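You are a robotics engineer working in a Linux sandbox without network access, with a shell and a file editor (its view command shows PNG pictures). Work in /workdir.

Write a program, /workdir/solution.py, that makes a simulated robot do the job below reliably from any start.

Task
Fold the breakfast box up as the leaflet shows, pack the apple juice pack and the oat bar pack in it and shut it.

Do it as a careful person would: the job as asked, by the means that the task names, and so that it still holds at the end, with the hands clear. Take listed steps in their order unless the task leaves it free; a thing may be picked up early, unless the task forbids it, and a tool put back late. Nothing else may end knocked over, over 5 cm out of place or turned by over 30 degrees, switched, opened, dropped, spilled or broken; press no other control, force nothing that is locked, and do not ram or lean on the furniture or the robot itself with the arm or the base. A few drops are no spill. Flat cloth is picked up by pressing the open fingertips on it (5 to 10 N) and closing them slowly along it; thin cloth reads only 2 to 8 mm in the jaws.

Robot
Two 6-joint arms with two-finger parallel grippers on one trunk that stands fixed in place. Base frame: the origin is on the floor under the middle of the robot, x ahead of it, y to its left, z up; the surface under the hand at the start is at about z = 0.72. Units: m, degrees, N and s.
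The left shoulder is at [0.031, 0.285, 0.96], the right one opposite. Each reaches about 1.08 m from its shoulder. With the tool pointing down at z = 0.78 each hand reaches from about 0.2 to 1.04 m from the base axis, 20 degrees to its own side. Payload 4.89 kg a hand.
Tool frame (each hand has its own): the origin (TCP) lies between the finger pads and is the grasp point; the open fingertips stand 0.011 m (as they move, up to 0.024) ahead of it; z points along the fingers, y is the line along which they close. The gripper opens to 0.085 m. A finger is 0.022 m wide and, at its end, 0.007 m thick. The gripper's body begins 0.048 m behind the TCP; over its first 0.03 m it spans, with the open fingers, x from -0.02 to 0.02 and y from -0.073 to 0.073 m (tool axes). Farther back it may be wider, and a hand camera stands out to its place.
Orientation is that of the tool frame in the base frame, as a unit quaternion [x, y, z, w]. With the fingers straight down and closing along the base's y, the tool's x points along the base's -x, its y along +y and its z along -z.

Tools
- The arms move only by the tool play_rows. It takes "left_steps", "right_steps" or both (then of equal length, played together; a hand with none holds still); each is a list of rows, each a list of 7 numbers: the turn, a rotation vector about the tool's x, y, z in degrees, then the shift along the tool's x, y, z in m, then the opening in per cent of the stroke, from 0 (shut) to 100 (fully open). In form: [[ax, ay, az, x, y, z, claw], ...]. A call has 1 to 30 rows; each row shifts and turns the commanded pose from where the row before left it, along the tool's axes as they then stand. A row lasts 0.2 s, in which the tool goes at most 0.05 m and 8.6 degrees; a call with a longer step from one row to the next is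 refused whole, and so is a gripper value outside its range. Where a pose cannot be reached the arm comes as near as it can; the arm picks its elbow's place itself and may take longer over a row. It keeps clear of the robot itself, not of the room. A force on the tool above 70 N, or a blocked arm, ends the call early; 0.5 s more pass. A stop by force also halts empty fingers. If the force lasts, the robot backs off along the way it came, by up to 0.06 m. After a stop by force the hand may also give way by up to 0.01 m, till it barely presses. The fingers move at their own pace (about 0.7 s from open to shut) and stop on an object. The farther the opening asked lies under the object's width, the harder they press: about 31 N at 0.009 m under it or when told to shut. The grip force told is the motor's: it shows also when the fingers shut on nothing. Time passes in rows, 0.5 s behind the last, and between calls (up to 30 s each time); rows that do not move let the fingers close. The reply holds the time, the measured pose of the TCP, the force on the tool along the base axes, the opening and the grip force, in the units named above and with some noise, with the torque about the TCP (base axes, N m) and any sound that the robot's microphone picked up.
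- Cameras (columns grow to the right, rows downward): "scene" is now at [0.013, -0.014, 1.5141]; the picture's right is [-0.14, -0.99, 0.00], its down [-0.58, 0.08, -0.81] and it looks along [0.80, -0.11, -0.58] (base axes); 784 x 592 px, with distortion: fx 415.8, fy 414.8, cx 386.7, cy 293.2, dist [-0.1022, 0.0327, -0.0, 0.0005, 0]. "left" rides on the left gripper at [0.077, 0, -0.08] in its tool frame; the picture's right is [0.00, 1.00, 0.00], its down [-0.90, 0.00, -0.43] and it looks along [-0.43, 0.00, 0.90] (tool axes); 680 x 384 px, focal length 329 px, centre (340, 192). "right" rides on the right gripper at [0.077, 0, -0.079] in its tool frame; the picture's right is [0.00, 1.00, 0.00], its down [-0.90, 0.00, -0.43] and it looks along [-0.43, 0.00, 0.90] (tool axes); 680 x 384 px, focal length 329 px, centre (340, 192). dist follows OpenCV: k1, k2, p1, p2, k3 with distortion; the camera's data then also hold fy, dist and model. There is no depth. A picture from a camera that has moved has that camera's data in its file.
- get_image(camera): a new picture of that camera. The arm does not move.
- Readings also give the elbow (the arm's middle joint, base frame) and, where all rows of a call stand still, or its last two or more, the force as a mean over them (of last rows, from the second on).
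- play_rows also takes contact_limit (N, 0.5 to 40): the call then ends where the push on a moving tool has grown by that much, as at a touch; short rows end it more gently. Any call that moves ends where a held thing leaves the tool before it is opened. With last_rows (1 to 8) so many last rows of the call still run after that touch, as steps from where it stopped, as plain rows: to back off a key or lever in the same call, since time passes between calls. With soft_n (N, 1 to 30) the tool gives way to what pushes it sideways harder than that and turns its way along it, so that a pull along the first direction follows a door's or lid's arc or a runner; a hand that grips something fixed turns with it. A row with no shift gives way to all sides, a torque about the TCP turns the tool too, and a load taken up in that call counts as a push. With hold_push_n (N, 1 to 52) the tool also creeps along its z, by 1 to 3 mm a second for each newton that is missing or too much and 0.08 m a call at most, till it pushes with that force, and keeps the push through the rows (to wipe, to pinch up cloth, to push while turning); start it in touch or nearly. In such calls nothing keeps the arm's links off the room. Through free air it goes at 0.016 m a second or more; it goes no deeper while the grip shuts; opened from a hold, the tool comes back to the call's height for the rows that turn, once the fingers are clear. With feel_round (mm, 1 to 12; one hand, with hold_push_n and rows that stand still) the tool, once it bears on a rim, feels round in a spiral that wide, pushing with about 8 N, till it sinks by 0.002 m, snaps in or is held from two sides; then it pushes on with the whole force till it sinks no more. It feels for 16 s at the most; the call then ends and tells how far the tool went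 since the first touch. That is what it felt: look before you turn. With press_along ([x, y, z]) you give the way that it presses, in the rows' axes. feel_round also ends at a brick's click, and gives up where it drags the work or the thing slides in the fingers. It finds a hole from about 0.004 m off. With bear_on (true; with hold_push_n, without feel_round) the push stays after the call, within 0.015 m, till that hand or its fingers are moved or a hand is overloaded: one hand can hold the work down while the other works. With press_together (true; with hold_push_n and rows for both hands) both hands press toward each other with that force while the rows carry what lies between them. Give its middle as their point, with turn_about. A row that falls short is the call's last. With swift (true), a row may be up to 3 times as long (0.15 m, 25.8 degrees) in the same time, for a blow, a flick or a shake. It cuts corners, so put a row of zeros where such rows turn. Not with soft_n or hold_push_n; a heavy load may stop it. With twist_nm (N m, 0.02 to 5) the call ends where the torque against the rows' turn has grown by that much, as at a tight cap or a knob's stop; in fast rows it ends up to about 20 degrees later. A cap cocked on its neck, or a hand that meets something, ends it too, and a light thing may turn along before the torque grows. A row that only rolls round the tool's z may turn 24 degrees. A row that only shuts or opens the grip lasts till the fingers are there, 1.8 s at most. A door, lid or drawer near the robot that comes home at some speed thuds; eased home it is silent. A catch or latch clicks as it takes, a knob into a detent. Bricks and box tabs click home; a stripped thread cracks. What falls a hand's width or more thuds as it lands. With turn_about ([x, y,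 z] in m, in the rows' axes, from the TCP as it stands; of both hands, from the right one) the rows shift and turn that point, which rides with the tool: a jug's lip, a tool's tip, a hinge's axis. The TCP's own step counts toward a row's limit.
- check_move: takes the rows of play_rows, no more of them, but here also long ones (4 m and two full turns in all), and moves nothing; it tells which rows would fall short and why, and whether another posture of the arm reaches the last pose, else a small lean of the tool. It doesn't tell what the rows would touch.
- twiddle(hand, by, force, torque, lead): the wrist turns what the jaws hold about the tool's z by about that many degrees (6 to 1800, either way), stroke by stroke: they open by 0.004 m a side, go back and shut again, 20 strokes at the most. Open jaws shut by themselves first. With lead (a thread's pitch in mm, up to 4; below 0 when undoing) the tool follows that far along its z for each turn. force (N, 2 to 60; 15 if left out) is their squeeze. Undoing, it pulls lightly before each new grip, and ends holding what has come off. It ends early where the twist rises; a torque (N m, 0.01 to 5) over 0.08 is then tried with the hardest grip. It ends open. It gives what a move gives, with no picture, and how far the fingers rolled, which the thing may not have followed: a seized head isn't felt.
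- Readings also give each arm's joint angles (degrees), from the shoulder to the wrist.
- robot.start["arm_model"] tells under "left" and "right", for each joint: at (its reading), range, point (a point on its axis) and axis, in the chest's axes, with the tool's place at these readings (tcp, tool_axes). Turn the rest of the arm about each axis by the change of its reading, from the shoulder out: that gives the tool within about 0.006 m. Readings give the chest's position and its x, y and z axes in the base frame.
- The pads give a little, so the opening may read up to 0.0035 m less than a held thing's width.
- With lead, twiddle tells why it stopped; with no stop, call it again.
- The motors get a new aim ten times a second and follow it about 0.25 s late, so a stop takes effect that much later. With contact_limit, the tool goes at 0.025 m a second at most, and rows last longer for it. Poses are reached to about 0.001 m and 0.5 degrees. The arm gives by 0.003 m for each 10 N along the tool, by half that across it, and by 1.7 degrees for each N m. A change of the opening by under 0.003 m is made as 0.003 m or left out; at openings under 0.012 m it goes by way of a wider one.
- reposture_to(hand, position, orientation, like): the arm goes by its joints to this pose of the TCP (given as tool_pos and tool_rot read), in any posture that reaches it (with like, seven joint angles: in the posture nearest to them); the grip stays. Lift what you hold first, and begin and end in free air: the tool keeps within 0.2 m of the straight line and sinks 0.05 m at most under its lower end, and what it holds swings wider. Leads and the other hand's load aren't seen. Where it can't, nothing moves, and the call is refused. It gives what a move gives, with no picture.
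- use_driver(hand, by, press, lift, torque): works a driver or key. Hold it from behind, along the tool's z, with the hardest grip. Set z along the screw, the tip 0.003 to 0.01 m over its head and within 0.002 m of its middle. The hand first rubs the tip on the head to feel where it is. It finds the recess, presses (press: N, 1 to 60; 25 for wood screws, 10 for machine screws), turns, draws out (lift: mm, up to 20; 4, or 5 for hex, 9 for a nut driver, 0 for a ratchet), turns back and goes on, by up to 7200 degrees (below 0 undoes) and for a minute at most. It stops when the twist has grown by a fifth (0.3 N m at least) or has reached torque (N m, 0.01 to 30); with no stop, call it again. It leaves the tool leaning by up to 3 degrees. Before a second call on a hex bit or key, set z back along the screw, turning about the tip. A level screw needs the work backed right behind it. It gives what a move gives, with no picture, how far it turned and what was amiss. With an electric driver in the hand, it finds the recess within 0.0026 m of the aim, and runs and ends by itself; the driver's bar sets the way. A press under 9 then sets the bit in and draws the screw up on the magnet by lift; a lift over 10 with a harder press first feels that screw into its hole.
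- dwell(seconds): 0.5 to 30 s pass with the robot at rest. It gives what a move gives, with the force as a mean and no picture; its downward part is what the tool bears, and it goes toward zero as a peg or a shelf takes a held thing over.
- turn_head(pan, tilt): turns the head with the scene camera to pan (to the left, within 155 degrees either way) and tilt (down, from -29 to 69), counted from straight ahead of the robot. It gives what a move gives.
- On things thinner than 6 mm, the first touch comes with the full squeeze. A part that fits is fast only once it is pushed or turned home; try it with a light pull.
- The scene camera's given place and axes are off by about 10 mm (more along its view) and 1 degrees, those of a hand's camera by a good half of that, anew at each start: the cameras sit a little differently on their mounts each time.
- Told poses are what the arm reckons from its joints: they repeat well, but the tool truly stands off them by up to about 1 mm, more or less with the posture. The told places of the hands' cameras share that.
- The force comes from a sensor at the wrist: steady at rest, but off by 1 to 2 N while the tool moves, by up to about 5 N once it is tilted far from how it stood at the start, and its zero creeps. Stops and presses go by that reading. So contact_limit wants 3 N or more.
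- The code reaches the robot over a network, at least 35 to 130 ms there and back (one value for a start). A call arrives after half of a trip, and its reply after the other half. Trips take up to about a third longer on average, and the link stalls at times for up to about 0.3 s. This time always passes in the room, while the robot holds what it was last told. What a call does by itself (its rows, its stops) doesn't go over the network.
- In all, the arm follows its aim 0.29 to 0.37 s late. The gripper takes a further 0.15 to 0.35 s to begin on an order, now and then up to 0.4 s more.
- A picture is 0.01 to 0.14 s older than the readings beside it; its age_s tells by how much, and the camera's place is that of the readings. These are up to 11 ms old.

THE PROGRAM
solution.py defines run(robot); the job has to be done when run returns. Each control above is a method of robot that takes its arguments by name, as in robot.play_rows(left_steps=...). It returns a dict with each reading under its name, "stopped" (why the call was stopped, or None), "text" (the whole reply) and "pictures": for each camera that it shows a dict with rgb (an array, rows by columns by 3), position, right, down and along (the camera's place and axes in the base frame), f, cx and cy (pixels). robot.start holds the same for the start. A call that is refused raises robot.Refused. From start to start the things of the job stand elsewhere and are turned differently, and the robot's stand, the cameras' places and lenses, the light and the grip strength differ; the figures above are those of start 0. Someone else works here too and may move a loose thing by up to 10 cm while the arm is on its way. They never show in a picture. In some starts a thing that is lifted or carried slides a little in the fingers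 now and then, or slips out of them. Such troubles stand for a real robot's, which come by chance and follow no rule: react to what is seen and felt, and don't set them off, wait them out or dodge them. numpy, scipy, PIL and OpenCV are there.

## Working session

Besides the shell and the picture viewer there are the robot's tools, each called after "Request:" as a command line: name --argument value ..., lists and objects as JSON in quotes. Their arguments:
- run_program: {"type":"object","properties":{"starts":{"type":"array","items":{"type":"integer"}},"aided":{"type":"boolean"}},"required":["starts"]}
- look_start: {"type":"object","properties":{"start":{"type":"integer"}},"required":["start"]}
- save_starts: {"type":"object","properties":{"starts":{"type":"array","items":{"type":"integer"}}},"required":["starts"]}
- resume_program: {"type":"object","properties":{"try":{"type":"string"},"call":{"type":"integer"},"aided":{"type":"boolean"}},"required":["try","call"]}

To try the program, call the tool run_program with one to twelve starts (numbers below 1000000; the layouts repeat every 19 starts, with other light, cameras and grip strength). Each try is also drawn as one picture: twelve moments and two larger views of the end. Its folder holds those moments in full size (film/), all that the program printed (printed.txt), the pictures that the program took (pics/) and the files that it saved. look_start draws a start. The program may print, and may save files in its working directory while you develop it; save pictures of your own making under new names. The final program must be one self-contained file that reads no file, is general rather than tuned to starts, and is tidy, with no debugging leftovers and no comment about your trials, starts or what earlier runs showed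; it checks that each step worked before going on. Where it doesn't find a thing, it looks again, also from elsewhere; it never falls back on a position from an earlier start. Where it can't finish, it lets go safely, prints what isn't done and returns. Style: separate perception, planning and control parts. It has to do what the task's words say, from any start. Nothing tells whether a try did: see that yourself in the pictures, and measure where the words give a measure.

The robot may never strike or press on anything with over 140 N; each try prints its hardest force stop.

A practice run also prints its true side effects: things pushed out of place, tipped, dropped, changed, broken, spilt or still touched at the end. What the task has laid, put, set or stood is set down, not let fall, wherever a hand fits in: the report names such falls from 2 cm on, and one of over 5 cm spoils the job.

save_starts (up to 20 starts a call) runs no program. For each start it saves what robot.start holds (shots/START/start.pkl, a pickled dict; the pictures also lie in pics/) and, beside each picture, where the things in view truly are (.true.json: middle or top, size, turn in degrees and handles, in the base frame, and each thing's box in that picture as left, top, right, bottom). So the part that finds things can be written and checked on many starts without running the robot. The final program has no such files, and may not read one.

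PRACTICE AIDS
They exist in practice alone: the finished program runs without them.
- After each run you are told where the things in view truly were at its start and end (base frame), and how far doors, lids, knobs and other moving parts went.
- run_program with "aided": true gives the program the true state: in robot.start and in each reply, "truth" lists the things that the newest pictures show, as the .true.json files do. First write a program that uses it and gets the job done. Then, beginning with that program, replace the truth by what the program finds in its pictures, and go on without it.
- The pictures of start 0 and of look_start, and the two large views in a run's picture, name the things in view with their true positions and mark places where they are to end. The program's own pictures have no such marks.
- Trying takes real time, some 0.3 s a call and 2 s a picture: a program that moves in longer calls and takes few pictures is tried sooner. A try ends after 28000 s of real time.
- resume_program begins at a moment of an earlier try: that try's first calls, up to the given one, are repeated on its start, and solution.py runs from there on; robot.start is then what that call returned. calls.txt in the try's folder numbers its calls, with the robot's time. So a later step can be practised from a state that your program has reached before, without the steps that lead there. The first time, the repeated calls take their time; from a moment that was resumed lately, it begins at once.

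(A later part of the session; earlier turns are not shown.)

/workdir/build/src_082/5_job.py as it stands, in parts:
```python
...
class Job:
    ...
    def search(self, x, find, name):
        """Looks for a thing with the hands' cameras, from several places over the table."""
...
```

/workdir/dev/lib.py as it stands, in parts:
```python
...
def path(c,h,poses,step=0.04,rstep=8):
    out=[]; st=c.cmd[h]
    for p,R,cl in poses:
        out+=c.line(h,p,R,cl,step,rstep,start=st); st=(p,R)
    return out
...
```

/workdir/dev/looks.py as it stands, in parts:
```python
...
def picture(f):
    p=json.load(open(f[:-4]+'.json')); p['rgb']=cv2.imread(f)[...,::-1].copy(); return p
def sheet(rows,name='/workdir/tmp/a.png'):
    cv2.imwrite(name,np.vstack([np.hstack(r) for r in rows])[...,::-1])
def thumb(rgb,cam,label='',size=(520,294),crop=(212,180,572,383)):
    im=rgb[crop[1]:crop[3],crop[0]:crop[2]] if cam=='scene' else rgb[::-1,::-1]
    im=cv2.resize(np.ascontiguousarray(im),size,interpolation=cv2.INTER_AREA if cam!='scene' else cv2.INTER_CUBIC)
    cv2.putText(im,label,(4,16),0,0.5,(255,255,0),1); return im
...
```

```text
truly, parts that move: breakfast box left inner wall turns from 90 (shut) to 0 (open) degrees: 0 at the start, 0 to 100 on the way, 86 at the end; breakfast box left back ear turns from 90 (shut) to 0 (open) degrees: 0 at the start, -70.5 to 148.7 on the way, 89.5 at the end; breakfast box left wall top turns from 90 (shut) to 0 (open) degrees: 0 at the start, 0 to 99.4 on the way, 93.4 at the end; breakfast box left lid wing turns from 90 (shut) to 0 (open) degrees: 0 at the start, 0 to 156 on the way, 91.1 at the end; breakfast box left outer wall turns from 90 (shut) to 0 (open) degrees: -0 at the start, -0 to 90.3 on the way, 89.6 at the end; breakfast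 box right front ear turns from 90 (shut) to 0 (open) degrees: -0 at the start, -70.9 to 155.3 on the way, 89.5 at the end; breakfast box left front ear turns from 90 (shut) to 0 (open) degrees: -0 at the start, -70.9 to 153 on the way, 89.5 at the end; breakfast box back wall turns from 90 (shut) to 0 (open) degrees: -0 at the start, -0.9 to 158.8 on the way, 91.1 at the end
The box is folded, packed and shut.

start 18160: the program ran to its end; ended at 634 s after 439 calls; force stops 0; side effects: none; picture: runs/083_start18160/film.png
truly, at the start (base frame, m): breakfast box middle [0.632, 0.028, 0.721], turned -99.0 degrees; apple juice pack middle [0.776, 0.306, 0.736], turned -14.0 degrees; breakfast box inside top [0.636, 0.027, 0.723], turned -99.0 degrees; oat bar pack middle [0.799, -0.281, 0.729], turned 113.0 degrees; green hopper middle [0.69, 0.465, 0.767], turned -83.0 degrees; breakfast box right inner wall middle [0.6, -0.173, 0.721], turned to 0.0 degrees (shut 90.0, open 0.0); breakfast box left inner wall middle [0.663, 0.228, 0.721], turned to 0.0 degrees (shut 90.0, open 0.0); hopper lid middle [0.585, 0.45, 0.733], turned -80.0 degrees; breakfast box right wall top middle [0.606, -0.136, 0.721], turned to 0.0 degrees (shut 90.0, open 0.0); breakfast box left wall top middle [0.657, 0.192, 0.721], turned to 0.0 degrees (shut 90.0, open 0.0); breakfast box right outer wall middle [0.612, -0.099, 0.721], turned to -0.0 degrees (shut 90.0, open 0.0); chute middle [0.68, 0.57, 0.762], turned -85.0 degrees; breakfast box left outer wall middle [0.651, 0.154, 0.721], turned to -0.0 degrees (shut 90.0, open 0.0); breakfast box right back ear middle [0.705, -0.102, 0.721], turned to 0.0 degrees (shut 90.0, open 0.0); paddle wheel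 middle [0.581, 0.553, 0.738], turned 8.0 degrees; breakfast box left front ear middle [0.559, 0.157, 0.721], turned to -0.0 degrees (shut 90.0, open 0.0)
truly, at the end (base frame, m): hopper lid middle [0.585, 0.45, 0.733], turned -80.0 degrees; green hopper middle [0.69, 0.465, 0.767], turned -83.0 degrees; paddle wheel middle [0.581, 0.553, 0.738], turned 8.0 degrees; chute middle [0.68, 0.57, 0.762], turned -85.0 degrees; breakfast box right wall top middle [0.588, -0.093, 0.79], turned to 93.0 degrees (shut 90.0, open 0.0); breakfast box left wall top middle [0.592, 0.087, 0.79], turned to 93.6 degrees (shut 90.0, open 0.0); breakfast box right outer wall middle [0.588, -0.096, 0.756], turned to 89.6 degrees (shut 90.0, open 0.0); breakfast box right inner wall middle [0.588, -0.089, 0.756], turned to 86.4 degrees (shut 90.0, open 0.0); breakfast box right lid wing middle [0.589, -0.085, 0.762], turned to 91.0 degrees (shut 90.0, open 0.0); breakfast box left outer wall middle [0.592, 0.091, 0.756], turned to 89.6 degrees (shut 90.0, open 0.0); breakfast box left inner wall middle [0.592, 0.083, 0.756], turned to 85.8 degrees (shut 90.0, open 0.0); breakfast box left lid wing middle [0.593, 0.079, 0.762], turned to 90.3 degrees (shut 90.0, open 0.0); breakfast box lid middle [0.59, -0.003, 0.788], turned to 91.2 degrees (shut 90.0, open 0.0); breakfast box front wall middle [0.531, -0.002, 0.756], turned to 89.3 degrees (shut 90.0, open 0.0); breakfast box tuck flap middle [0.534, -0.002, 0.755], turned to 88.4 degrees (shut 90.0, open 0.0)
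truly, parts that move: breakfast box right inner wall turns from 90 (shut) to 0 (open) degrees: 0 at the start, 0 to 109.8 on the way, 86.4 at the end; breakfast box left inner wall turns from 90 (shut) to 0 (open) degrees: 0 at the start, 0 to 110.8 on the way, 85.8 at the end; breakfast box right wall top turns from 90 (shut) to 0 (open) degrees: 0 at the start, 0 to 99.1 on the way, 93 at the end; breakfast box left wall top turns from 90 (shut) to 0 (open) degrees: 0 at the start, 0 to 94.8 on the way, 93.6 at the end; breakfast box right outer wall turns from 90 (shut) to 0 (open) degrees: -0 at the start, -0 to 90.4 on the way, 89.6 at the end; breakfast box left outer wall turns from 90 (shut) to 0 (open) degrees: -0 at the start, -0 to 90 on the way, 89.6 at the end; breakfast box right back ear turns from 90 (shut) to 0 (open) degrees: 0 at the start, -64.8 to 149.1 on the way, 89.5 at the end; breakfast box left front ear turns from 90 (shut) to 0 (open) degrees: -0 at the start, -70.5 to 149.8 on the way, 89.5 at the end
The box is folded, packed and shut.

start 18864: the program ran to its end; ended at 774 s after 514 calls; force stops 0; side effects: none; picture: runs/083_start18864/film.png
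truly, at the start (base frame, m): breakfast box middle [0.664, -0.155, 0.721], turned -67.0 degrees; apple juice pack middle [0.812, 0.211, 0.736], turned -124.0 degrees; breakfast box inside top [0.668, -0.153, 0.723], turned -67.0 degrees; oat bar pack middle [0.963, -0.402, 0.729], turned -71.0 degrees; breakfast box left inner wall middle [0.584, 0.032, 0.721], turned to 0.0 degrees (shut 90.0, open 0.0); breakfast box right front ear middle [0.625, -0.298, 0.721], turned to -0.0 degrees (shut 90.0, open 0.0); green hopper middle [0.74, 0.365, 0.767], turned -83.0 degrees; breakfast box left wall top middle [0.599, -0.002, 0.721], turned to 0.0 degrees (shut 90.0, open 0.0); breakfast box left back ear middle [0.703, -0.011, 0.721], turned to 0.0 degrees (shut 90.0, open 0.0); hopper lid middle [0.635, 0.35, 0.733], turned -80.0 degrees; breakfast box left lid wing middle [0.792, 0.018, 0.721], turned to 0.0 degrees (shut 90.0, open 0.0); breakfast box left outer wall middle [0.614, -0.037, 0.721], turned to -0.0 degrees (shut 90.0, open 0.0); breakfast box right inner wall middle [0.744, -0.341, 0.721], turned to 0.0 degrees (shut 90.0, open 0.0); breakfast box right wall top middle [0.73, -0.307, 0.721], turned to 0.0 degrees (shut 90.0, open 0.0); breakfast box right outer wall middle [0.715, -0.272, 0.721], turned to -0.0 degrees (shut 90.0, open 0.0); breakfast box front wall middle [0.579, -0.191, 0.721], turned to 0.0 degrees (shut 90.0, open 0.0)
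truly, at the end (base frame, m): paddle wheel middle [0.631, 0.453, 0.738], turned 8.0 degrees; hopper lid middle [0.635, 0.35, 0.733], turned -80.0 degrees; green hopper middle [0.74, 0.365, 0.767], turned -83.0 degrees; chute middle [0.73, 0.47, 0.762], turned -85.0 degrees; breakfast box right wall top middle [0.641, -0.092, 0.79], turned to 93.7 degrees (shut 90.0, open 0.0); breakfast box left wall top middle [0.642, 0.088, 0.79], turned to 93.6 degrees (shut 90.0, open 0.0); breakfast box right outer wall middle [0.641, -0.095, 0.756], turned to 89.6 degrees (shut 90.0, open 0.0); breakfast box left outer wall middle [0.642, 0.092, 0.756], turned to 89.6 degrees (shut 90.0, open 0.0); breakfast box right inner wall middle [0.641, -0.088, 0.756], turned to 85.7 degrees (shut 90.0, open 0.0); breakfast box right lid wing middle [0.642, -0.084, 0.762], turned to 90.0 degrees (shut 90.0, open 0.0); breakfast box left inner wall middle [0.642, 0.085, 0.756], turned to 85.8 degrees (shut 90.0, open 0.0); breakfast box left lid wing middle [0.643, 0.08, 0.762], turned to 91.3 degrees (shut 90.0, open 0.0)
truly, parts that move: breakfast box left inner wall turns from 90 (shut) to 0 (open) degrees: 0 at the start, 0 to 111.2 on the way, 85.8 at the end; breakfast box right front ear turns from 90 (shut) to 0 (open) degrees: -0 at the start, -69.5 to 153.7 on the way, 89.5 at the end; breakfast box left wall top turns from 90 (shut) to 0 (open) degrees: 0 at the start, 0 to 94.8 on the way, 93.6 at the end; breakfast box left back ear turns from 90 (shut) to 0 (open) degrees: 0 at the start, -70 to 149.5 on the way, 89.5 at the end; breakfast box left lid wing turns from 90 (shut) to 0 (open) degrees: 0 at the start, 0 to 155.9 on the way, 91.3 at the end; breakfast box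 left outer wall turns from 90 (shut) to 0 (open) degrees: -0 at the start, -0 to 90 on the way, 89.6 at the end; breakfast box right inner wall turns from 90 (shut) to 0 (open) degrees: 0 at the start, 0 to 109.6 on the way, 85.7 at the end; breakfast box right wall top turns from 90 (shut) to 0 (open) degrees: 0 at the start, 0 to 99.1 on the way, 93.7 at the end
The box is folded, packed and shut.

start 19568: the program ran to its end; ended at 745 s after 525 calls; force stops 0; side effects: none; picture: runs/083_start19568/film.png
truly, at the start (base frame, m): breakfast box middle [0.597, 0.054, 0.721], turned -90.0 degrees; apple juice pack middle [0.688, 0.334, 0.736], turned 81.0 degrees; breakfast box inside top [0.601, 0.054, 0.723], turned -90.0 degrees; oat bar pack middle [0.837, -0.156, 0.729], turned 22.0 degrees; green hopper middle [0.64, 0.515, 0.767], turned -83.0 degrees; breakfast box left inner wall middle [0.598, 0.257, 0.721], turned to 0.0 degrees (shut 90.0, open 0.0); breakfast box left wall top middle [0.598, 0.22, 0.721], turned to 0.0 degrees (shut 90.0, open 0.0); breakfast box right wall top middle [0.596, -0.112, 0.721], turned to 0.0 degrees (shut 90.0, open 0.0); breakfast box right inner wall middle [0.596, -0.149, 0.721], turned to 0.0 degrees (shut 90.0, open 0.0); hopper lid middle [0.535, 0.5, 0.733], turned -80.0 degrees; breakfast box right outer wall middle [0.596, -0.074, 0.721], turned to -0.0 degrees (shut 90.0, open 0.0); breakfast box right front ear middle [0.504, -0.062, 0.721], turned to -0.0 degrees (shut 90.0, open 0.0); breakfast box left outer wall middle [0.598, 0.182, 0.721], turned to -0.0 degrees (shut 90.0, open 0.0); breakfast box left back ear middle [0.69, 0.17, 0.721], turned to 0.0 degrees (shut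 90.0, open 0.0); chute middle [0.63, 0.62, 0.762], turned -85.0 degrees; breakfast box right back ear middle [0.688, -0.063, 0.721], turned to 0.0 degrees (shut 90.0, open 0.0)
truly, at the end (base frame, m): hopper lid middle [0.535, 0.5, 0.733], turned -80.0 degrees; green hopper middle [0.64, 0.515, 0.767], turned -83.0 degrees; paddle wheel middle [0.531, 0.603, 0.738], turned 8.0 degrees; breakfast box right wall top middle [0.554, -0.093, 0.791], turned to 90.2 degrees (shut 90.0, open 0.0); breakfast box left wall top middle [0.558, 0.087, 0.79], turned to 93.6 degrees (shut 90.0, open 0.0); chute middle [0.63, 0.62, 0.762], turned -85.0 degrees; breakfast box right outer wall middle [0.554, -0.096, 0.756], turned to 89.6 degrees (shut 90.0, open 0.0); breakfast box left outer wall middle [0.558, 0.091, 0.756], turned to 89.6 degrees (shut 90.0, open 0.0); breakfast box right inner wall middle [0.554, -0.089, 0.757], turned to 89.2 degrees (shut 90.0, open 0.0); breakfast box right lid wing middle [0.555, -0.084, 0.762], turned to 90.9 degrees (shut 90.0, open 0.0); breakfast box left lid wing middle [0.559, 0.079, 0.762], turned to 89.2 degrees (shut 90.0, open 0.0); breakfast box left inner wall middle [0.558, 0.083, 0.756], turned to 85.8 degrees (shut 90.0, open 0.0); breakfast box lid middle [0.556, -0.003, 0.788], turned to 91.2 degrees (shut 90.0, open 0.0); breakfast box front wall middle [0.497, -0.002, 0.756], turned to 89.3 degrees (shut 90.0, open 0.0); breakfast box tuck flap middle [0.5, -0.002, 0.755], turned to 88.4 degrees (shut 90.0, open 0.0)
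truly, parts that move: breakfast box left inner wall turns from 90 (shut) to 0 (open) degrees: 0 at the start, 0 to 108.7 on the way, 85.8 at the end; breakfast box left wall top turns from 90 (shut) to 0 (open) degrees: 0 at the start, 0 to 99.2 on the way, 93.6 at the end; breakfast box right wall top turns from 90 (shut) to 0 (open) degrees: 0 at the start, -1.6 to 99.1 on the way, 90.2 at the end; breakfast box right inner wall turns from 90 (shut) to 0 (open) degrees: 0 at the start, -1.5 to 110 on the way, 89.2 at the end; breakfast box right outer wall turns from 90 (shut) to 0 (open) degrees: -0 at the start, -0 to 90.4 on the way, 89.6 at the end; breakfast box right front ear turns from 90 (shut) to 0 (open) degrees: -0 at the start, -69.2 to 154.6 on the way, 89.5 at the end; breakfast box left outer wall turns from 90 (shut) to 0 (open) degrees: -0 at the start, -0 to 90.2 on the way, 89.6 at the end; breakfast box left back ear turns from 90 (shut) to 0 (open) degrees: 0 at the start, -69.8 to 148.2 on the way, 89.5 at the end
Once more folding the right side wall: the right outer wall stands at 36 degrees.
The box is folded, packed and shut.

start 20272: the program ran to its end; ended at 701 s after 482 calls; force stops 0; side effects: none; picture: runs/083_start20272/film.png
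truly, at the start (base frame, m): breakfast box middle [0.541, 0.041, 0.721], turned -93.0 degrees; apple juice pack middle [0.752, 0.25, 0.736], turned -72.0 degrees; breakfast box inside top [0.545, 0.041, 0.723], turned -93.0 degrees; oat bar pack middle [0.789, -0.306, 0.729], turned 107.0 degrees; green hopper middle [0.59, 0.515, 0.767], turned -83.0 degrees; breakfast box left inner wall middle [0.553, 0.244, 0.721], turned to 0.0 degrees (shut 90.0, open 0.0); breakfast box left back ear middle [0.64, 0.152, 0.721], turned to 0.0 degrees (shut 90.0, open 0.0); breakfast box left wall top middle [0.551, 0.207, 0.721], turned to 0.0 degrees (shut 90.0, open 0.0); breakfast box left lid wing middle [0.733, 0.137, 0.721], turned to 0.0 degrees (shut 90.0, open 0.0); breakfast box right lid wing middle [0.719, -0.078, 0.721], turned to 0.0 degrees (shut 90.0, open 0.0); breakfast box left outer wall middle [0.549, 0.169, 0.721], turned to -0.0 degrees (shut 90.0, open 0.0); breakfast box right back ear middle [0.626, -0.081, 0.721], turned to 0.0 degrees (shut 90.0, open 0.0); breakfast box right inner wall middle [0.528, -0.162, 0.721], turned to 0.0 degrees (shut 90.0, open 0.0); breakfast box right wall top middle [0.531, -0.125, 0.721], turned to 0.0 degrees (shut 90.0, open 0.0); leaflet middle [0.919, 0.58, 0.853], turned -90.0 degrees; hopper lid middle [0.485, 0.5, 0.733], turned -80.0 degrees
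truly, at the end (base frame, m): green hopper middle [0.59, 0.515, 0.767], turned -83.0 degrees; hopper lid middle [0.485, 0.5, 0.733], turned -80.0 degrees; paddle wheel middle [0.481, 0.603, 0.738], turned 8.0 degrees; chute middle [0.58, 0.62, 0.762], turned -85.0 degrees; breakfast box right wall top middle [0.552, -0.096, 0.79], turned to 93.6 degrees (shut 90.0, open 0.0); breakfast box left wall top middle [0.557, 0.084, 0.79], turned to 90.6 degrees (shut 90.0, open 0.0); breakfast box right outer wall middle [0.552, -0.099, 0.756], turned to 89.6 degrees (shut 90.0, open 0.0); breakfast box right lid wing middle [0.554, -0.088, 0.762], turned to 90.1 degrees (shut 90.0, open 0.0); breakfast box right inner wall middle [0.552, -0.092, 0.756], turned to 85.8 degrees (shut 90.0, open 0.0); breakfast box left outer wall middle [0.557, 0.088, 0.756], turned to 89.6 degrees (shut 90.0, open 0.0); breakfast box left inner wall middle [0.557, 0.081, 0.756], turned to 88.8 degrees (shut 90.0, open 0.0); breakfast box left lid wing middle [0.558, 0.076, 0.762], turned to 90.3 degrees (shut 90.0, open 0.0); breakfast box lid middle [0.555, -0.006, 0.788], turned to 91.2 degrees (shut 90.0, open 0.0); breakfast box front wall middle [0.495, -0.004, 0.756], turned to 89.3 degrees (shut 90.0, open 0.0); breakfast box tuck flap middle [0.498, -0.004, 0.755], turned to 88.4 degrees (shut 90.0, open 0.0)
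truly, parts that move: breakfast box left inner wall turns from 90 (shut) to 0 (open) degrees: 0 at the start, 0 to 113.7 on the way, 88.8 at the end; breakfast box left back ear turns from 90 (shut) to 0 (open) degrees: 0 at the start, -71.4 to 150.4 on the way, 89.5 at the end; breakfast box left wall top turns from 90 (shut) to 0 (open) degrees: 0 at the start, 0 to 91.7 on the way, 90.6 at the end; breakfast box left lid wing turns from 90 (shut) to 0 (open) degrees: 0 at the start, -0.1 to 154.5 on the way, 90.3 at the end; breakfast box right lid wing turns from 90 (shut) to 0 (open) degrees: 0 at the start, -0.1 to 154.3 on the way, 90.1 at the end; breakfast box left outer wall turns from 90 (shut) to 0 (open) degrees: -0 at the start, -0 to 90.2 on the way, 89.6 at the end; breakfast box right back ear turns from 90 (shut) to 0 (open) degrees: 0 at the start, -64.9 to 147.8 on the way, 89.5 at the end; breakfast box right inner wall turns from 90 (shut) to 0 (open) degrees: 0 at the start, 0 to 109.8 on the way, 85.8 at the end
Once more folding the back wall: no finger gets under the lid.
The box is folded, packed and shut.

start 9712: the program ran to its end; ended at 706 s after 483 calls; force stops 0; side effects: none; picture: runs/083_start9712/film.png
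truly, at the start (base frame, m): breakfast box middle [0.626, 0.136, 0.721], turned -88.0 degrees; apple juice pack middle [0.742, 0.36, 0.736], turned 171.0 degrees; breakfast box inside top [0.63, 0.136, 0.723], turned -88.0 degrees; oat bar pack middle [0.782, -0.174, 0.729], turned -166.0 degrees; green hopper middle [0.69, 0.565, 0.767], turned -83.0 degrees; breakfast box left inner wall middle [0.62, 0.339, 0.721], turned to 0.0 degrees (shut 90.0, open 0.0); breakfast box left wall top middle [0.621, 0.302, 0.721], turned to 0.0 degrees (shut 90.0, open 0.0); hopper lid middle [0.585, 0.55, 0.733], turned -80.0 degrees; breakfast box left outer wall middle [0.623, 0.264, 0.721], turned to -0.0 degrees (shut 90.0, open 0.0); breakfast box left back ear middle [0.715, 0.255, 0.721], turned to 0.0 degrees (shut 90.0, open 0.0); chute middle [0.68, 0.67, 0.762], turned -85.0 degrees; breakfast box left lid wing middle [0.809, 0.249, 0.721], turned to 0.0 degrees (shut 90.0, open 0.0); breakfast box left front ear middle [0.531, 0.249, 0.721], turned to -0.0 degrees (shut 90.0, open 0.0); paddle wheel middle [0.581, 0.653, 0.738], turned 8.0 degrees; breakfast box back wall middle [0.72, 0.139, 0.721], turned to -0.0 degrees (shut 90.0, open 0.0); breakfast box lid middle [0.812, 0.142, 0.721], turned to -0.0 degrees (shut 90.0, open 0.0)
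truly, at the end (base frame, m): hopper lid middle [0.585, 0.55, 0.733], turned -80.0 degrees; green hopper middle [0.69, 0.565, 0.767], turned -83.0 degrees; breakfast box right wall top middle [0.585, -0.094, 0.79], turned to 93.1 degrees (shut 90.0, open 0.0); breakfast box left wall top middle [0.589, 0.087, 0.79], turned to 93.6 degrees (shut 90.0, open 0.0); breakfast box right outer wall middle [0.585, -0.097, 0.756], turned to 89.6 degrees (shut 90.0, open 0.0); breakfast box right lid wing middle [0.586, -0.086, 0.762], turned to 90.0 degrees (shut 90.0, open 0.0); breakfast box right inner wall middle [0.585, -0.09, 0.756], turned to 86.3 degrees (shut 90.0, open 0.0); paddle wheel middle [0.581, 0.653, 0.738], turned 8.0 degrees; breakfast box left outer wall middle [0.589, 0.09, 0.756], turned to 89.6 degrees (shut 90.0, open 0.0); breakfast box left inner wall middle [0.589, 0.083, 0.756], turned to 85.8 degrees (shut 90.0, open 0.0); breakfast box left lid wing middle [0.59, 0.078, 0.762], turned to 90.3 degrees (shut 90.0, open 0.0); chute middle [0.68, 0.67, 0.762], turned -85.0 degrees; breakfast box lid middle [0.587, -0.004, 0.788], turned to 91.2 degrees (shut 90.0, open 0.0); breakfast box front wall middle [0.528, -0.002, 0.756], turned to 89.3 degrees (shut 90.0, open 0.0); breakfast box tuck flap middle [0.531, -0.002, 0.755], turned to 88.4 degrees (shut 90.0, open 0.0)
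truly, parts that move: breakfast box left inner wall turns from 90 (shut) to 0 (open) degrees: 0 at the start, 0 to 107.9 on the way, 85.8 at the end; breakfast box left wall top turns from 90 (shut) to 0 (open) degrees: 0 at the start, 0 to 99.2 on the way, 93.6 at the end; breakfast box left outer wall turns from 90 (shut) to 0 (open) degrees: -0 at the start, -0 to 90.3 on the way, 89.6 at the end; breakfast box left back ear turns from 90 (shut) to 0 (open) degrees: 0 at the start, -72 to 148.6 on the way, 89.5 at the end; breakfast box left lid wing turns from 90 (shut) to 0 (open) degrees: 0 at the start, 0 to 154.6 on the way, 90.3 at the end; breakfast box left front ear turns from 90 (shut) to 0 (open) degrees: -0 at the start, -69.5 to 152.7 on the way, 89.5 at the end; breakfast box back wall turns from 90 (shut) to 0 (open) degrees: -0 at the start, -0.9 to 159.3 on the way, 91.1 at the end; breakfast box lid turns from 90 (shut) to 0 (open) degrees: -0 at the start, -65.1 to 91.2 on the way, 91.2 at the end
The box is folded, packed and shut.

start 7600: the program ran to its end; ended at 716 s after 472 calls; force stops 0; side effects: none; picture: runs/083_start7600/film.png
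truly, at the start (base frame, m): breakfast box middle [0.676, -0.177, 0.721], turned -78.0 degrees; apple juice pack middle [0.702, 0.248, 0.736], turned -157.0 degrees; breakfast box inside top [0.68, -0.176, 0.723], turned -78.0 degrees; oat bar pack middle [0.939, -0.37, 0.729], turned -48.0 degrees; breakfast box right inner wall middle [0.717, -0.376, 0.721], turned to 0.0 degrees (shut 90.0, open 0.0); breakfast box right wall top middle [0.709, -0.339, 0.721], turned to 0.0 degrees (shut 90.0, open 0.0); breakfast box right outer wall middle [0.701, -0.302, 0.721], turned to -0.0 degrees (shut 90.0, open 0.0); breakfast box right front ear middle [0.609, -0.309, 0.721], turned to -0.0 degrees (shut 90.0, open 0.0); breakfast box right back ear middle [0.789, -0.272, 0.721], turned to 0.0 degrees (shut 90.0, open 0.0); breakfast box front wall middle [0.585, -0.195, 0.721], turned to 0.0 degrees (shut 90.0, open 0.0); breakfast box left inner wall middle [0.635, 0.022, 0.721], turned to 0.0 degrees (shut 90.0, open 0.0); breakfast box back wall middle [0.768, -0.158, 0.721], turned to -0.0 degrees (shut 90.0, open 0.0); breakfast box right lid wing middle [0.879, -0.245, 0.721], turned to 0.0 degrees (shut 90.0, open 0.0); breakfast box left wall top middle [0.643, -0.014, 0.721], turned to 0.0 degrees (shut 90.0, open 0.0); hopper lid middle [0.585, 0.35, 0.733], turned -80.0 degrees; green hopper middle [0.69, 0.365, 0.767], turned -83.0 degrees
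truly, at the end (base frame, m): paddle wheel middle [0.581, 0.453, 0.738], turned 8.0 degrees; hopper lid middle [0.585, 0.35, 0.733], turned -80.0 degrees; green hopper middle [0.69, 0.365, 0.767], turned -83.0 degrees; chute middle [0.68, 0.47, 0.762], turned -85.0 degrees; breakfast box right wall top middle [0.592, -0.093, 0.79], turned to 93.6 degrees (shut 90.0, open 0.0); breakfast box left wall top middle [0.592, 0.087, 0.79], turned to 93.6 degrees (shut 90.0, open 0.0); breakfast box right outer wall middle [0.592, -0.097, 0.756], turned to 89.6 degrees (shut 90.0, open 0.0); breakfast box left outer wall middle [0.592, 0.09, 0.756], turned to 89.6 degrees (shut 90.0, open 0.0); breakfast box right inner wall middle [0.592, -0.09, 0.756], turned to 85.8 degrees (shut 90.0, open 0.0); breakfast box right lid wing middle [0.594, -0.085, 0.762], turned to 90.6 degrees (shut 90.0, open 0.0); breakfast box left inner wall middle [0.592, 0.083, 0.756], turned to 85.8 degrees (shut 90.0, open 0.0); breakfast box left lid wing middle [0.593, 0.078, 0.762], turned to 91.2 degrees (shut 90.0, open 0.0); breakfast box lid middle [0.593, -0.003, 0.788], turned to 91.2 degrees (shut 90.0, open 0.0); breakfast box front wall middle [0.533, -0.003, 0.756], turned to 89.3 degrees (shut 90.0, open 0.0); breakfast box tuck flap middle [0.536, -0.003, 0.755], turned to 88.4 degrees (shut 90.0, open 0.0)
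truly, parts that move: breakfast box right inner wall turns from 90 (shut) to 0 (open) degrees: 0 at the start, 0 to 109.7 on the way, 85.8 at the end; breakfast box right wall top turns from 90 (shut) to 0 (open) degrees: 0 at the start, 0 to 99.1 on the way, 93.6 at the end; breakfast box right outer wall turns from 90 (shut) to 0 (open) degrees: -0 at the start, -0 to 90.3 on the way, 89.6 at the end; breakfast box right front ear turns from 90 (shut) to 0 (open) degrees: -0 at the start, -70.7 to 152.8 on the way, 89.5 at the end; breakfast box right back ear turns from 90 (shut) to 0 (open) degrees: 0 at the start, -63.8 to 147.2 on the way, 89.5 at the end; breakfast box front wall turns from 90 (shut) to 0 (open) degrees: 0 at the start, 0 to 158.9 on the way, 89.3 at the end; breakfast box left inner wall turns from 90 (shut) to 0 (open) degrees: 0 at the start, 0 to 113.5 on the way, 85.8 at the end; breakfast box back wall turns from 90 (shut) to 0 (open) degrees: -0 at the start, -0.9 to 158.7 on the way, 91.1 at the end
The box is folded, packed and shut.

start 11120: the program ran to its end; ended at 611 s after 435 calls; force stops 0; side effects: none; picture: runs/083_start11120/film.png
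truly, at the start (base frame, m): breakfast box middle [0.687, -0.039, 0.721], turned -89.0 degrees; apple juice pack middle [0.734, 0.388, 0.736], turned -99.0 degrees; breakfast box inside top [0.691, -0.039, 0.723], turned -89.0 degrees; oat bar pack middle [0.843, -0.302, 0.729], turned -100.0 degrees; breakfast box right inner wall middle [0.69, -0.242, 0.721], turned to 0.0 degrees (shut 90.0, open 0.0); breakfast box right wall top middle [0.69, -0.205, 0.721], turned to 0.0 degrees (shut 90.0, open 0.0); breakfast box right front ear middle [0.597, -0.157, 0.721], turned to -0.0 degrees (shut 90.0, open 0.0); breakfast box right outer wall middle [0.689, -0.167, 0.721], turned to -0.0 degrees (shut 90.0, open 0.0); breakfast box left inner wall middle [0.683, 0.164, 0.721], turned to 0.0 degrees (shut 90.0, open 0.0); breakfast box left wall top middle [0.683, 0.127, 0.721], turned to 0.0 degrees (shut 90.0, open 0.0); breakfast box left front ear middle [0.592, 0.076, 0.721], turned to -0.0 degrees (shut 90.0, open 0.0); breakfast box left outer wall middle [0.684, 0.089, 0.721], turned to -0.0 degrees (shut 90.0, open 0.0); breakfast box right back ear middle [0.781, -0.153, 0.721], turned to 0.0 degrees (shut 90.0, open 0.0); breakfast box front wall middle [0.593, -0.041, 0.721], turned to 0.0 degrees (shut 90.0, open 0.0); hopper lid middle [0.585, 0.5, 0.733], turned -80.0 degrees; green hopper middle [0.69, 0.515, 0.767], turned -83.0 degrees
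truly, at the end (base frame, m): hopper lid middle [0.585, 0.5, 0.733], turned -80.0 degrees; green hopper middle [0.69, 0.515, 0.767], turned -83.0 degrees; paddle wheel middle [0.581, 0.603, 0.738], turned 8.0 degrees; breakfast box right wall top middle [0.588, -0.093, 0.79], turned to 92.9 degrees (shut 90.0, open 0.0); breakfast box left wall top middle [0.59, 0.088, 0.79], turned to 93.7 degrees (shut 90.0, open 0.0); breakfast box right outer wall middle [0.588, -0.096, 0.756], turned to 89.6 degrees (shut 90.0, open 0.0); breakfast box left outer wall middle [0.59, 0.091, 0.756], turned to 89.6 degrees (shut 90.0, open 0.0); breakfast box right inner wall middle [0.588, -0.089, 0.756], turned to 86.5 degrees (shut 90.0, open 0.0); breakfast box right lid wing middle [0.589, -0.084, 0.763], turned to 90.7 degrees (shut 90.0, open 0.0); chute middle [0.68, 0.62, 0.762], turned -85.0 degrees; breakfast box left lid wing middle [0.591, 0.08, 0.763], turned to 90.0 degrees (shut 90.0, open 0.0); breakfast box left inner wall middle [0.59, 0.084, 0.756], turned to 85.7 degrees (shut 90.0, open 0.0); breakfast box lid middle [0.589, -0.002, 0.788], turned to 91.0 degrees (shut 90.0, open 0.0); breakfast box front wall middle [0.53, -0.002, 0.756], turned to 89.3 degrees (shut 90.0, open 0.0); breakfast box tuck flap middle [0.533, -0.002, 0.755], turned to 88.6 degrees (shut 90.0, open 0.0)
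truly, parts that move: breakfast box right inner wall turns from 90 (shut) to 0 (open) degrees: 0 at the start, 0 to 109.4 on the way, 86.5 at the end; breakfast box right wall top turns from 90 (shut) to 0 (open) degrees: 0 at the start, 0 to 99.1 on the way, 92.9 at the end; breakfast box right front ear turns from 90 (shut) to 0 (open) degrees: -0 at the start, -69.9 to 153.7 on the way, 89.5 at the end; breakfast box right outer wall turns from 90 (shut) to 0 (open) degrees: -0 at the start, -0 to 90.3 on the way, 89.6 at the end; breakfast box left inner wall turns from 90 (shut) to 0 (open) degrees: 0 at the start, 0 to 109.2 on the way, 85.7 at the end; breakfast box left wall top turns from 90 (shut) to 0 (open) degrees: 0 at the start, 0 to 99.4 on the way, 93.7 at the end; breakfast box left front ear turns from 90 (shut) to 0 (open) degrees: -0 at the start, -69.9 to 152 on the way, 89.5 at the end; breakfast box left outer wall turns from 90 (shut) to 0 (open) degrees: -0 at the start, -0 to 90.3 on the way, 89.6 at the end
The box is folded, packed and shut.

start 13232: the program ran to its end; ended at 704 s after 492 calls; force stops 0; side effects: none; picture: runs/083_start13232/film.png
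truly, at the start (base frame, m): breakfast box middle [0.635, 0.081, 0.721], turned -78.0 degrees; apple juice pack middle [0.915, 0.263, 0.736], turned 177.0 degrees; breakfast box inside top [0.639, 0.082, 0.723], turned -78.0 degrees; oat bar pack middle [0.94, -0.204, 0.729], turned 28.0 degrees; breakfast box right inner wall middle [0.677, -0.118, 0.721], turned to 0.0 degrees (shut 90.0, open 0.0); breakfast box left inner wall middle [0.594, 0.28, 0.721], turned to 0.0 degrees (shut 90.0, open 0.0); breakfast box right wall top middle [0.669, -0.081, 0.721], turned to 0.0 degrees (shut 90.0, open 0.0); breakfast box left wall top middle [0.602, 0.243, 0.721], turned to 0.0 degrees (shut 90.0, open 0.0); breakfast box right outer wall middle [0.661, -0.044, 0.721], turned to -0.0 degrees (shut 90.0, open 0.0); green hopper middle [0.69, 0.515, 0.767], turned -83.0 degrees; hopper lid middle [0.585, 0.5, 0.733], turned -80.0 degrees; breakfast box left outer wall middle [0.609, 0.206, 0.721], turned to -0.0 degrees (shut 90.0, open 0.0); breakfast box right front ear middle [0.569, -0.052, 0.721], turned to -0.0 degrees (shut 90.0, open 0.0); breakfast box right back ear middle [0.749, -0.014, 0.721], turned to 0.0 degrees (shut 90.0, open 0.0); breakfast box left back ear middle [0.702, 0.214, 0.721], turned to 0.0 degrees (shut 90.0, open 0.0); breakfast box left front ear middle [0.521, 0.176, 0.721], turned to -0.0 degrees (shut 90.0, open 0.0)
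truly, at the end (base frame, m): hopper lid middle [0.585, 0.5, 0.733], turned -80.0 degrees; green hopper middle [0.69, 0.515, 0.767], turned -83.0 degrees; paddle wheel middle [0.581, 0.603, 0.738], turned 8.0 degrees; breakfast box right wall top middle [0.59, -0.094, 0.79], turned to 93.0 degrees (shut 90.0, open 0.0); breakfast box left wall top middle [0.592, 0.086, 0.79], turned to 93.7 degrees (shut 90.0, open 0.0); breakfast box right outer wall middle [0.59, -0.098, 0.756], turned to 89.6 degrees (shut 90.0, open 0.0); breakfast box right lid wing middle [0.591, -0.086, 0.763], turned to 90.3 degrees (shut 90.0, open 0.0); breakfast box right inner wall middle [0.59, -0.09, 0.756], turned to 86.4 degrees (shut 90.0, open 0.0); chute middle [0.68, 0.62, 0.762], turned -85.0 degrees; breakfast box left outer wall middle [0.592, 0.09, 0.756], turned to 89.6 degrees (shut 90.0, open 0.0); breakfast box left inner wall middle [0.592, 0.082, 0.756], turned to 85.7 degrees (shut 90.0, open 0.0); breakfast box left lid wing middle [0.593, 0.078, 0.763], turned to 90.9 degrees (shut 90.0, open 0.0); breakfast box lid middle [0.591, -0.004, 0.788], turned to 91.0 degrees (shut 90.0, open 0.0); breakfast box front wall middle [0.531, -0.003, 0.756], turned to 89.3 degrees (shut 90.0, open 0.0); breakfast box tuck flap middle [0.534, -0.003, 0.755], turned to 88.6 degrees (shut 90.0, open 0.0)
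truly, parts that move: breakfast box right inner wall turns from 90 (shut) to 0 (open) degrees: 0 at the start, 0 to 109.3 on the way, 86.4 at the end; breakfast box left inner wall turns from 90 (shut) to 0 (open) degrees: 0 at the start, 0 to 115.4 on the way, 85.7 at the end; breakfast box right wall top turns from 90 (shut) to 0 (open) degrees: 0 at the start, 0 to 99 on the way, 93 at the end; breakfast box left wall top turns from 90 (shut) to 0 (open) degrees: 0 at the start, 0 to 94.8 on the way, 93.7 at the end; breakfast box right outer wall turns from 90 (shut) to 0 (open) degrees: -0 at the start, -0 to 90.3 on the way, 89.6 at the end; breakfast box left outer wall turns from 90 (shut) to 0 (open) degrees: -0 at the start, -0 to 90.2 on the way, 89.6 at the end; breakfast box right front ear turns from 90 (shut) to 0 (open) degrees: -0 at the start, -70.7 to 153.8 on the way, 89.5 at the end; breakfast box right back ear turns from 90 (shut) to 0 (open) degrees: 0 at the start, -63.8 to 148.4 on the way, 89.5 at the end
The box is folded, packed and shut.

start 14640: the program ran to its end; ended at 683 s after 446 calls; force stops 0; side effects: none; picture: runs/083_start14640/film.png
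truly, at the start (base frame, m): breakfast box middle [0.715, 0.031, 0.721], turned -89.0 degrees; apple juice pack middle [0.733, 0.367, 0.736], turned -44.0 degrees; breakfast box inside top [0.719, 0.031, 0.723], turned -89.0 degrees; oat bar pack middle [0.674, -0.266, 0.729], turned 162.0 degrees; green hopper middle [0.74, 0.515, 0.767], turned -83.0 degrees; hopper lid middle [0.635, 0.5, 0.733], turned -80.0 degrees; breakfast box left inner wall middle [0.713, 0.234, 0.721], turned to 0.0 degrees (shut 90.0, open 0.0); breakfast box left wall top middle [0.713, 0.196, 0.721], turned to 0.0 degrees (shut 90.0, open 0.0); breakfast box right inner wall middle [0.718, -0.173, 0.721], turned to 0.0 degrees (shut 90.0, open 0.0); breakfast box right front ear middle [0.625, -0.087, 0.721], turned to -0.0 degrees (shut 90.0, open 0.0); breakfast box right wall top middle [0.717, -0.135, 0.721], turned to 0.0 degrees (shut 90.0, open 0.0); breakfast box right outer wall middle [0.717, -0.097, 0.721], turned to -0.0 degrees (shut 90.0, open 0.0); paddle wheel middle [0.631, 0.603, 0.738], turned 8.0 degrees; breakfast box left outer wall middle [0.714, 0.159, 0.721], turned to -0.0 degrees (shut 90.0, open 0.0); breakfast box left front ear middle [0.622, 0.146, 0.721], turned to -0.0 degrees (shut 90.0, open 0.0); chute middle [0.73, 0.62, 0.762], turned -85.0 degrees
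truly, at the end (base frame, m): hopper lid middle [0.635, 0.5, 0.733], turned -80.0 degrees; paddle wheel middle [0.631, 0.603, 0.738], turned 8.0 degrees; green hopper middle [0.74, 0.515, 0.767], turned -83.0 degrees; breakfast box right wall top middle [0.633, -0.093, 0.79], turned to 93.6 degrees (shut 90.0, open 0.0); breakfast box left wall top middle [0.635, 0.088, 0.79], turned to 92.4 degrees (shut 90.0, open 0.0); breakfast box right front ear middle [0.6, -0.092, 0.755], turned to 89.5 degrees (shut 90.0, open 0.0); breakfast box right outer wall middle [0.633, -0.096, 0.756], turned to 89.6 degrees (shut 90.0, open 0.0); breakfast box left outer wall middle [0.635, 0.091, 0.756], turned to 89.6 degrees (shut 90.0, open 0.0); breakfast box right inner wall middle [0.633, -0.089, 0.756], turned to 85.8 degrees (shut 90.0, open 0.0); breakfast box right lid wing middle [0.634, -0.084, 0.762], turned to 90.4 degrees (shut 90.0, open 0.0); breakfast box left inner wall middle [0.634, 0.084, 0.756], turned to 87.0 degrees (shut 90.0, open 0.0); breakfast box left lid wing middle [0.636, 0.08, 0.762], turned to 89.6 degrees (shut 90.0, open 0.0); chute middle [0.73, 0.62, 0.762], turned -85.0 degrees
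truly, parts that move: breakfast box left inner wall turns from 90 (shut) to 0 (open) degrees: 0 at the start, 0 to 109.9 on the way, 87 at the end; breakfast box left wall top turns from 90 (shut) to 0 (open) degrees: 0 at the start, 0 to 99.3 on the way, 92.4 at the end; breakfast box right inner wall turns from 90 (shut) to 0 (open) degrees: 0 at the start, 0 to 105.8 on the way, 85.8 at the end; breakfast box right front ear turns from 90 (shut) to 0 (open) degrees: -0 at the start, -65.8 to 154.5 on the way, 89.5 at the end; breakfast box right wall top turns from 90 (shut) to 0 (open) degrees: 0 at the start, 0 to 99.2 on the way, 93.6 at the end; breakfast box right outer wall turns from 90 (shut) to 0 (open) degrees: -0 at the start, -0 to 90.4 on the way, 89.6 at the end; breakfast box left outer wall turns from 90 (shut) to 0 (open) degrees: -0 at the start, -0 to 90.4 on the way, 89.6 at the end; breakfast box left front ear turns from 90 (shut) to 0 (open) degrees: -0 at the start, -65.8 to 154.4 on the way, 89.5 at the end
The box is folded, packed and shut.
```

```bash
cd /workdir && md5sum solution.py build/final_082.py runs/083_start*/solution.py | awk '{print $1}' | sort | uniq -c; ls runs/083_start16048/film; cd dev && python3 - <<'E'
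from looks import *
S=[16048,16752,17456,18160,18864,19568,20272,9712,7600,11120,13232,14640]
ends=[]; 
for s in S:
    fs=sorted(f for f in glob.glob(f'/workdir/runs/083_start{s}/pics/*.png'))
    names=[os.path.basename(f)[:-4] for f in fs]
    # pictures taken by one hand alone: the looks at packs
    kinds=''.join(n.split('_')[1][0] for n in names)
    import re
    print(s,re.sub('slr','.',kinds))
E
```

```text
     14 01c7a9d10d7a29770688b33d70baa3f1
00_0s.png
01_46s.png
02_100s.png
03_177s.png
04_271s.png
05_332s.png
06_444s.png
07_518s.png
08_568s.png
09_593s.png
10_620s.png
11_659s.png
16048 lrss...lrsssllllllls...........................srrrrrr..rr..rsllllll..ll..........
16752 lrss...lrsss..........................srrrrrr..rr..rsllllll..ll..........
17456 lrss...lrsss.........................srrrrrr..rr..rsllllll..ll..........
18160 lrss...lrsss.........................srrrrrr..rr..rsllllllllll..ll..........
18864 lrss...lrssslllllllllllllls..........................srrrrrr..rr..rsllllll..ll..........
19568 lrss...lrsss.................................srrrrrrrrrr..rr..rsllllll..ll..........
20272 lrss...lrsss..............................srrrrrr..rr..rsllllll..ll..........
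9712 lrss...lrsssrrrrrrrs........................srrrrrr..rr..rsllllll..ll..........
7600 lrss...lrsssllllllls.........................srrrrrr..rr..rsllllll..ll..........
11120 lrss...lrsss...........................srrrrrr..rr..rsllllll..ll..........
13232 lrss...lrsss..........................srrrrrrrrrr..rr..rsllllll..ll..........
14640 lrss...lrsssrrrrrrrs.......................srrrrrr..rr..rsllllll..ll..........
```

View /workdir/runs/083_start19568/film.png

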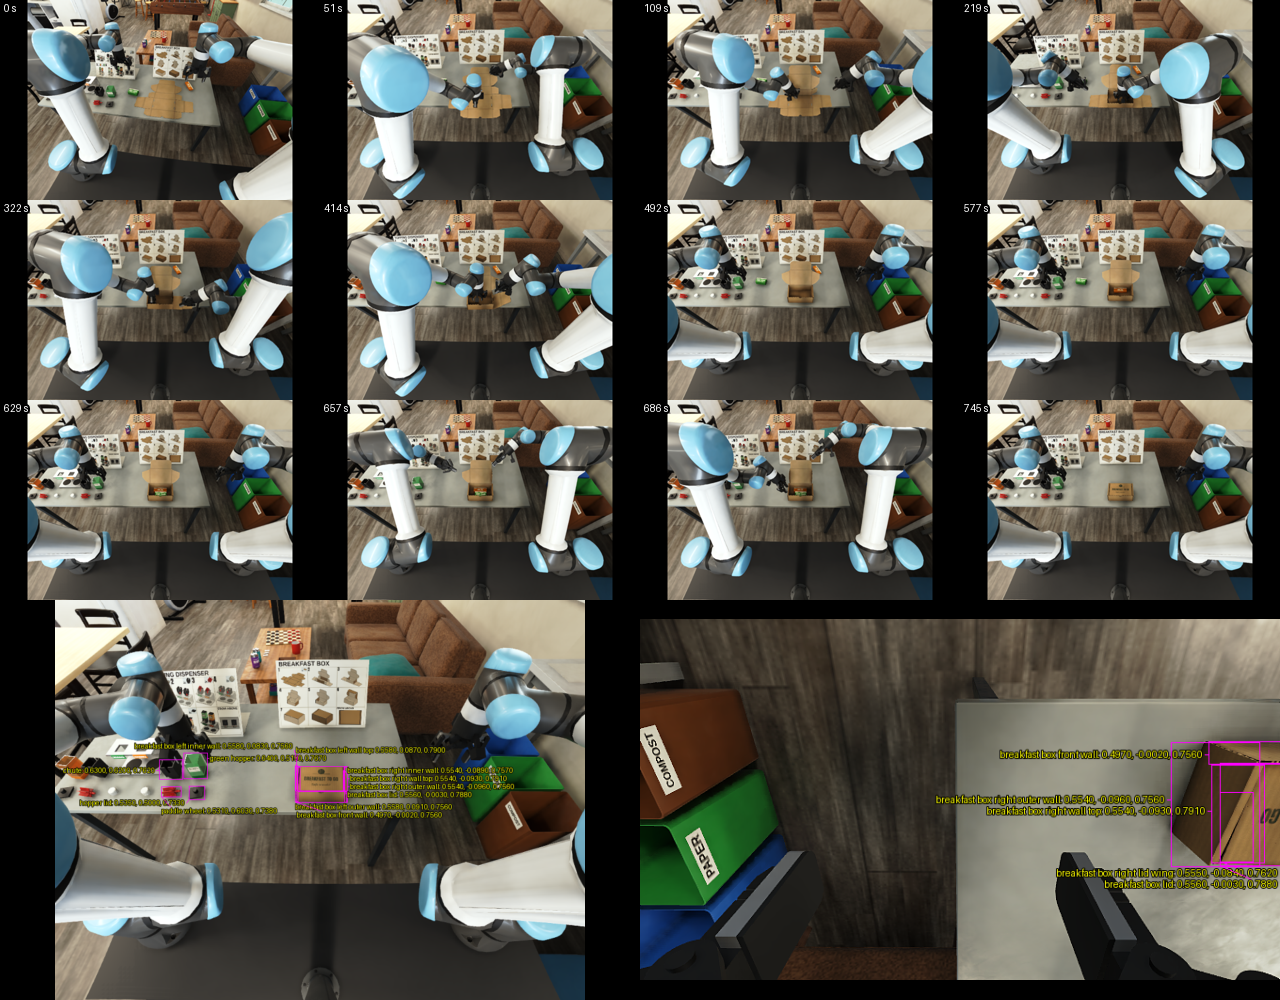

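```bash
cd /workdir/dev && python3 - <<'E'
from looks import *
import re
S=[16048,16752,17456,18160,18864,19568,20272,9712,7600,11120,13232,14640]
T=[];X=[]
for s in S:
    fs=sorted(glob.glob(f'/workdir/runs/083_start{s}/pics/*.png'))
    k=''.join(os.path.basename(f).split('_')[1][0] for f in fs)
    m=re.search(r'll(slr)+$',k); last_in=fs[m.start()+1]
    T.append(thumb(picture(last_in)['rgb'],'left',f'{s} packed',size=(400,226)))
    T.append(thumb(picture(fs[-3])['rgb'],'scene',f'{s} end',size=(400,226),crop=(282,225,492,344)))
    for m in re.finditer(r's(l{9,}|r{9,})',k):
        idx=list(range(m.start(),m.end()))
        row=[thumb(picture(fs[i])['rgb'],'scene' if k[i]=='s' else 'left',f'{s} {os.path.basename(fs[i])[:-4]}',size=(266,150)) for i in idx]
        row+=[row[0]*0]*(-len(row)%6); X+=row
sheet([T[i:i+4] for i in range(0,len(T),4)],'/workdir/tmp/a.png')
sheet([X[i:i+6] for i in range(0,len(X),6)],'/workdir/tmp/b.png')
E
```

```text
(no output)
```

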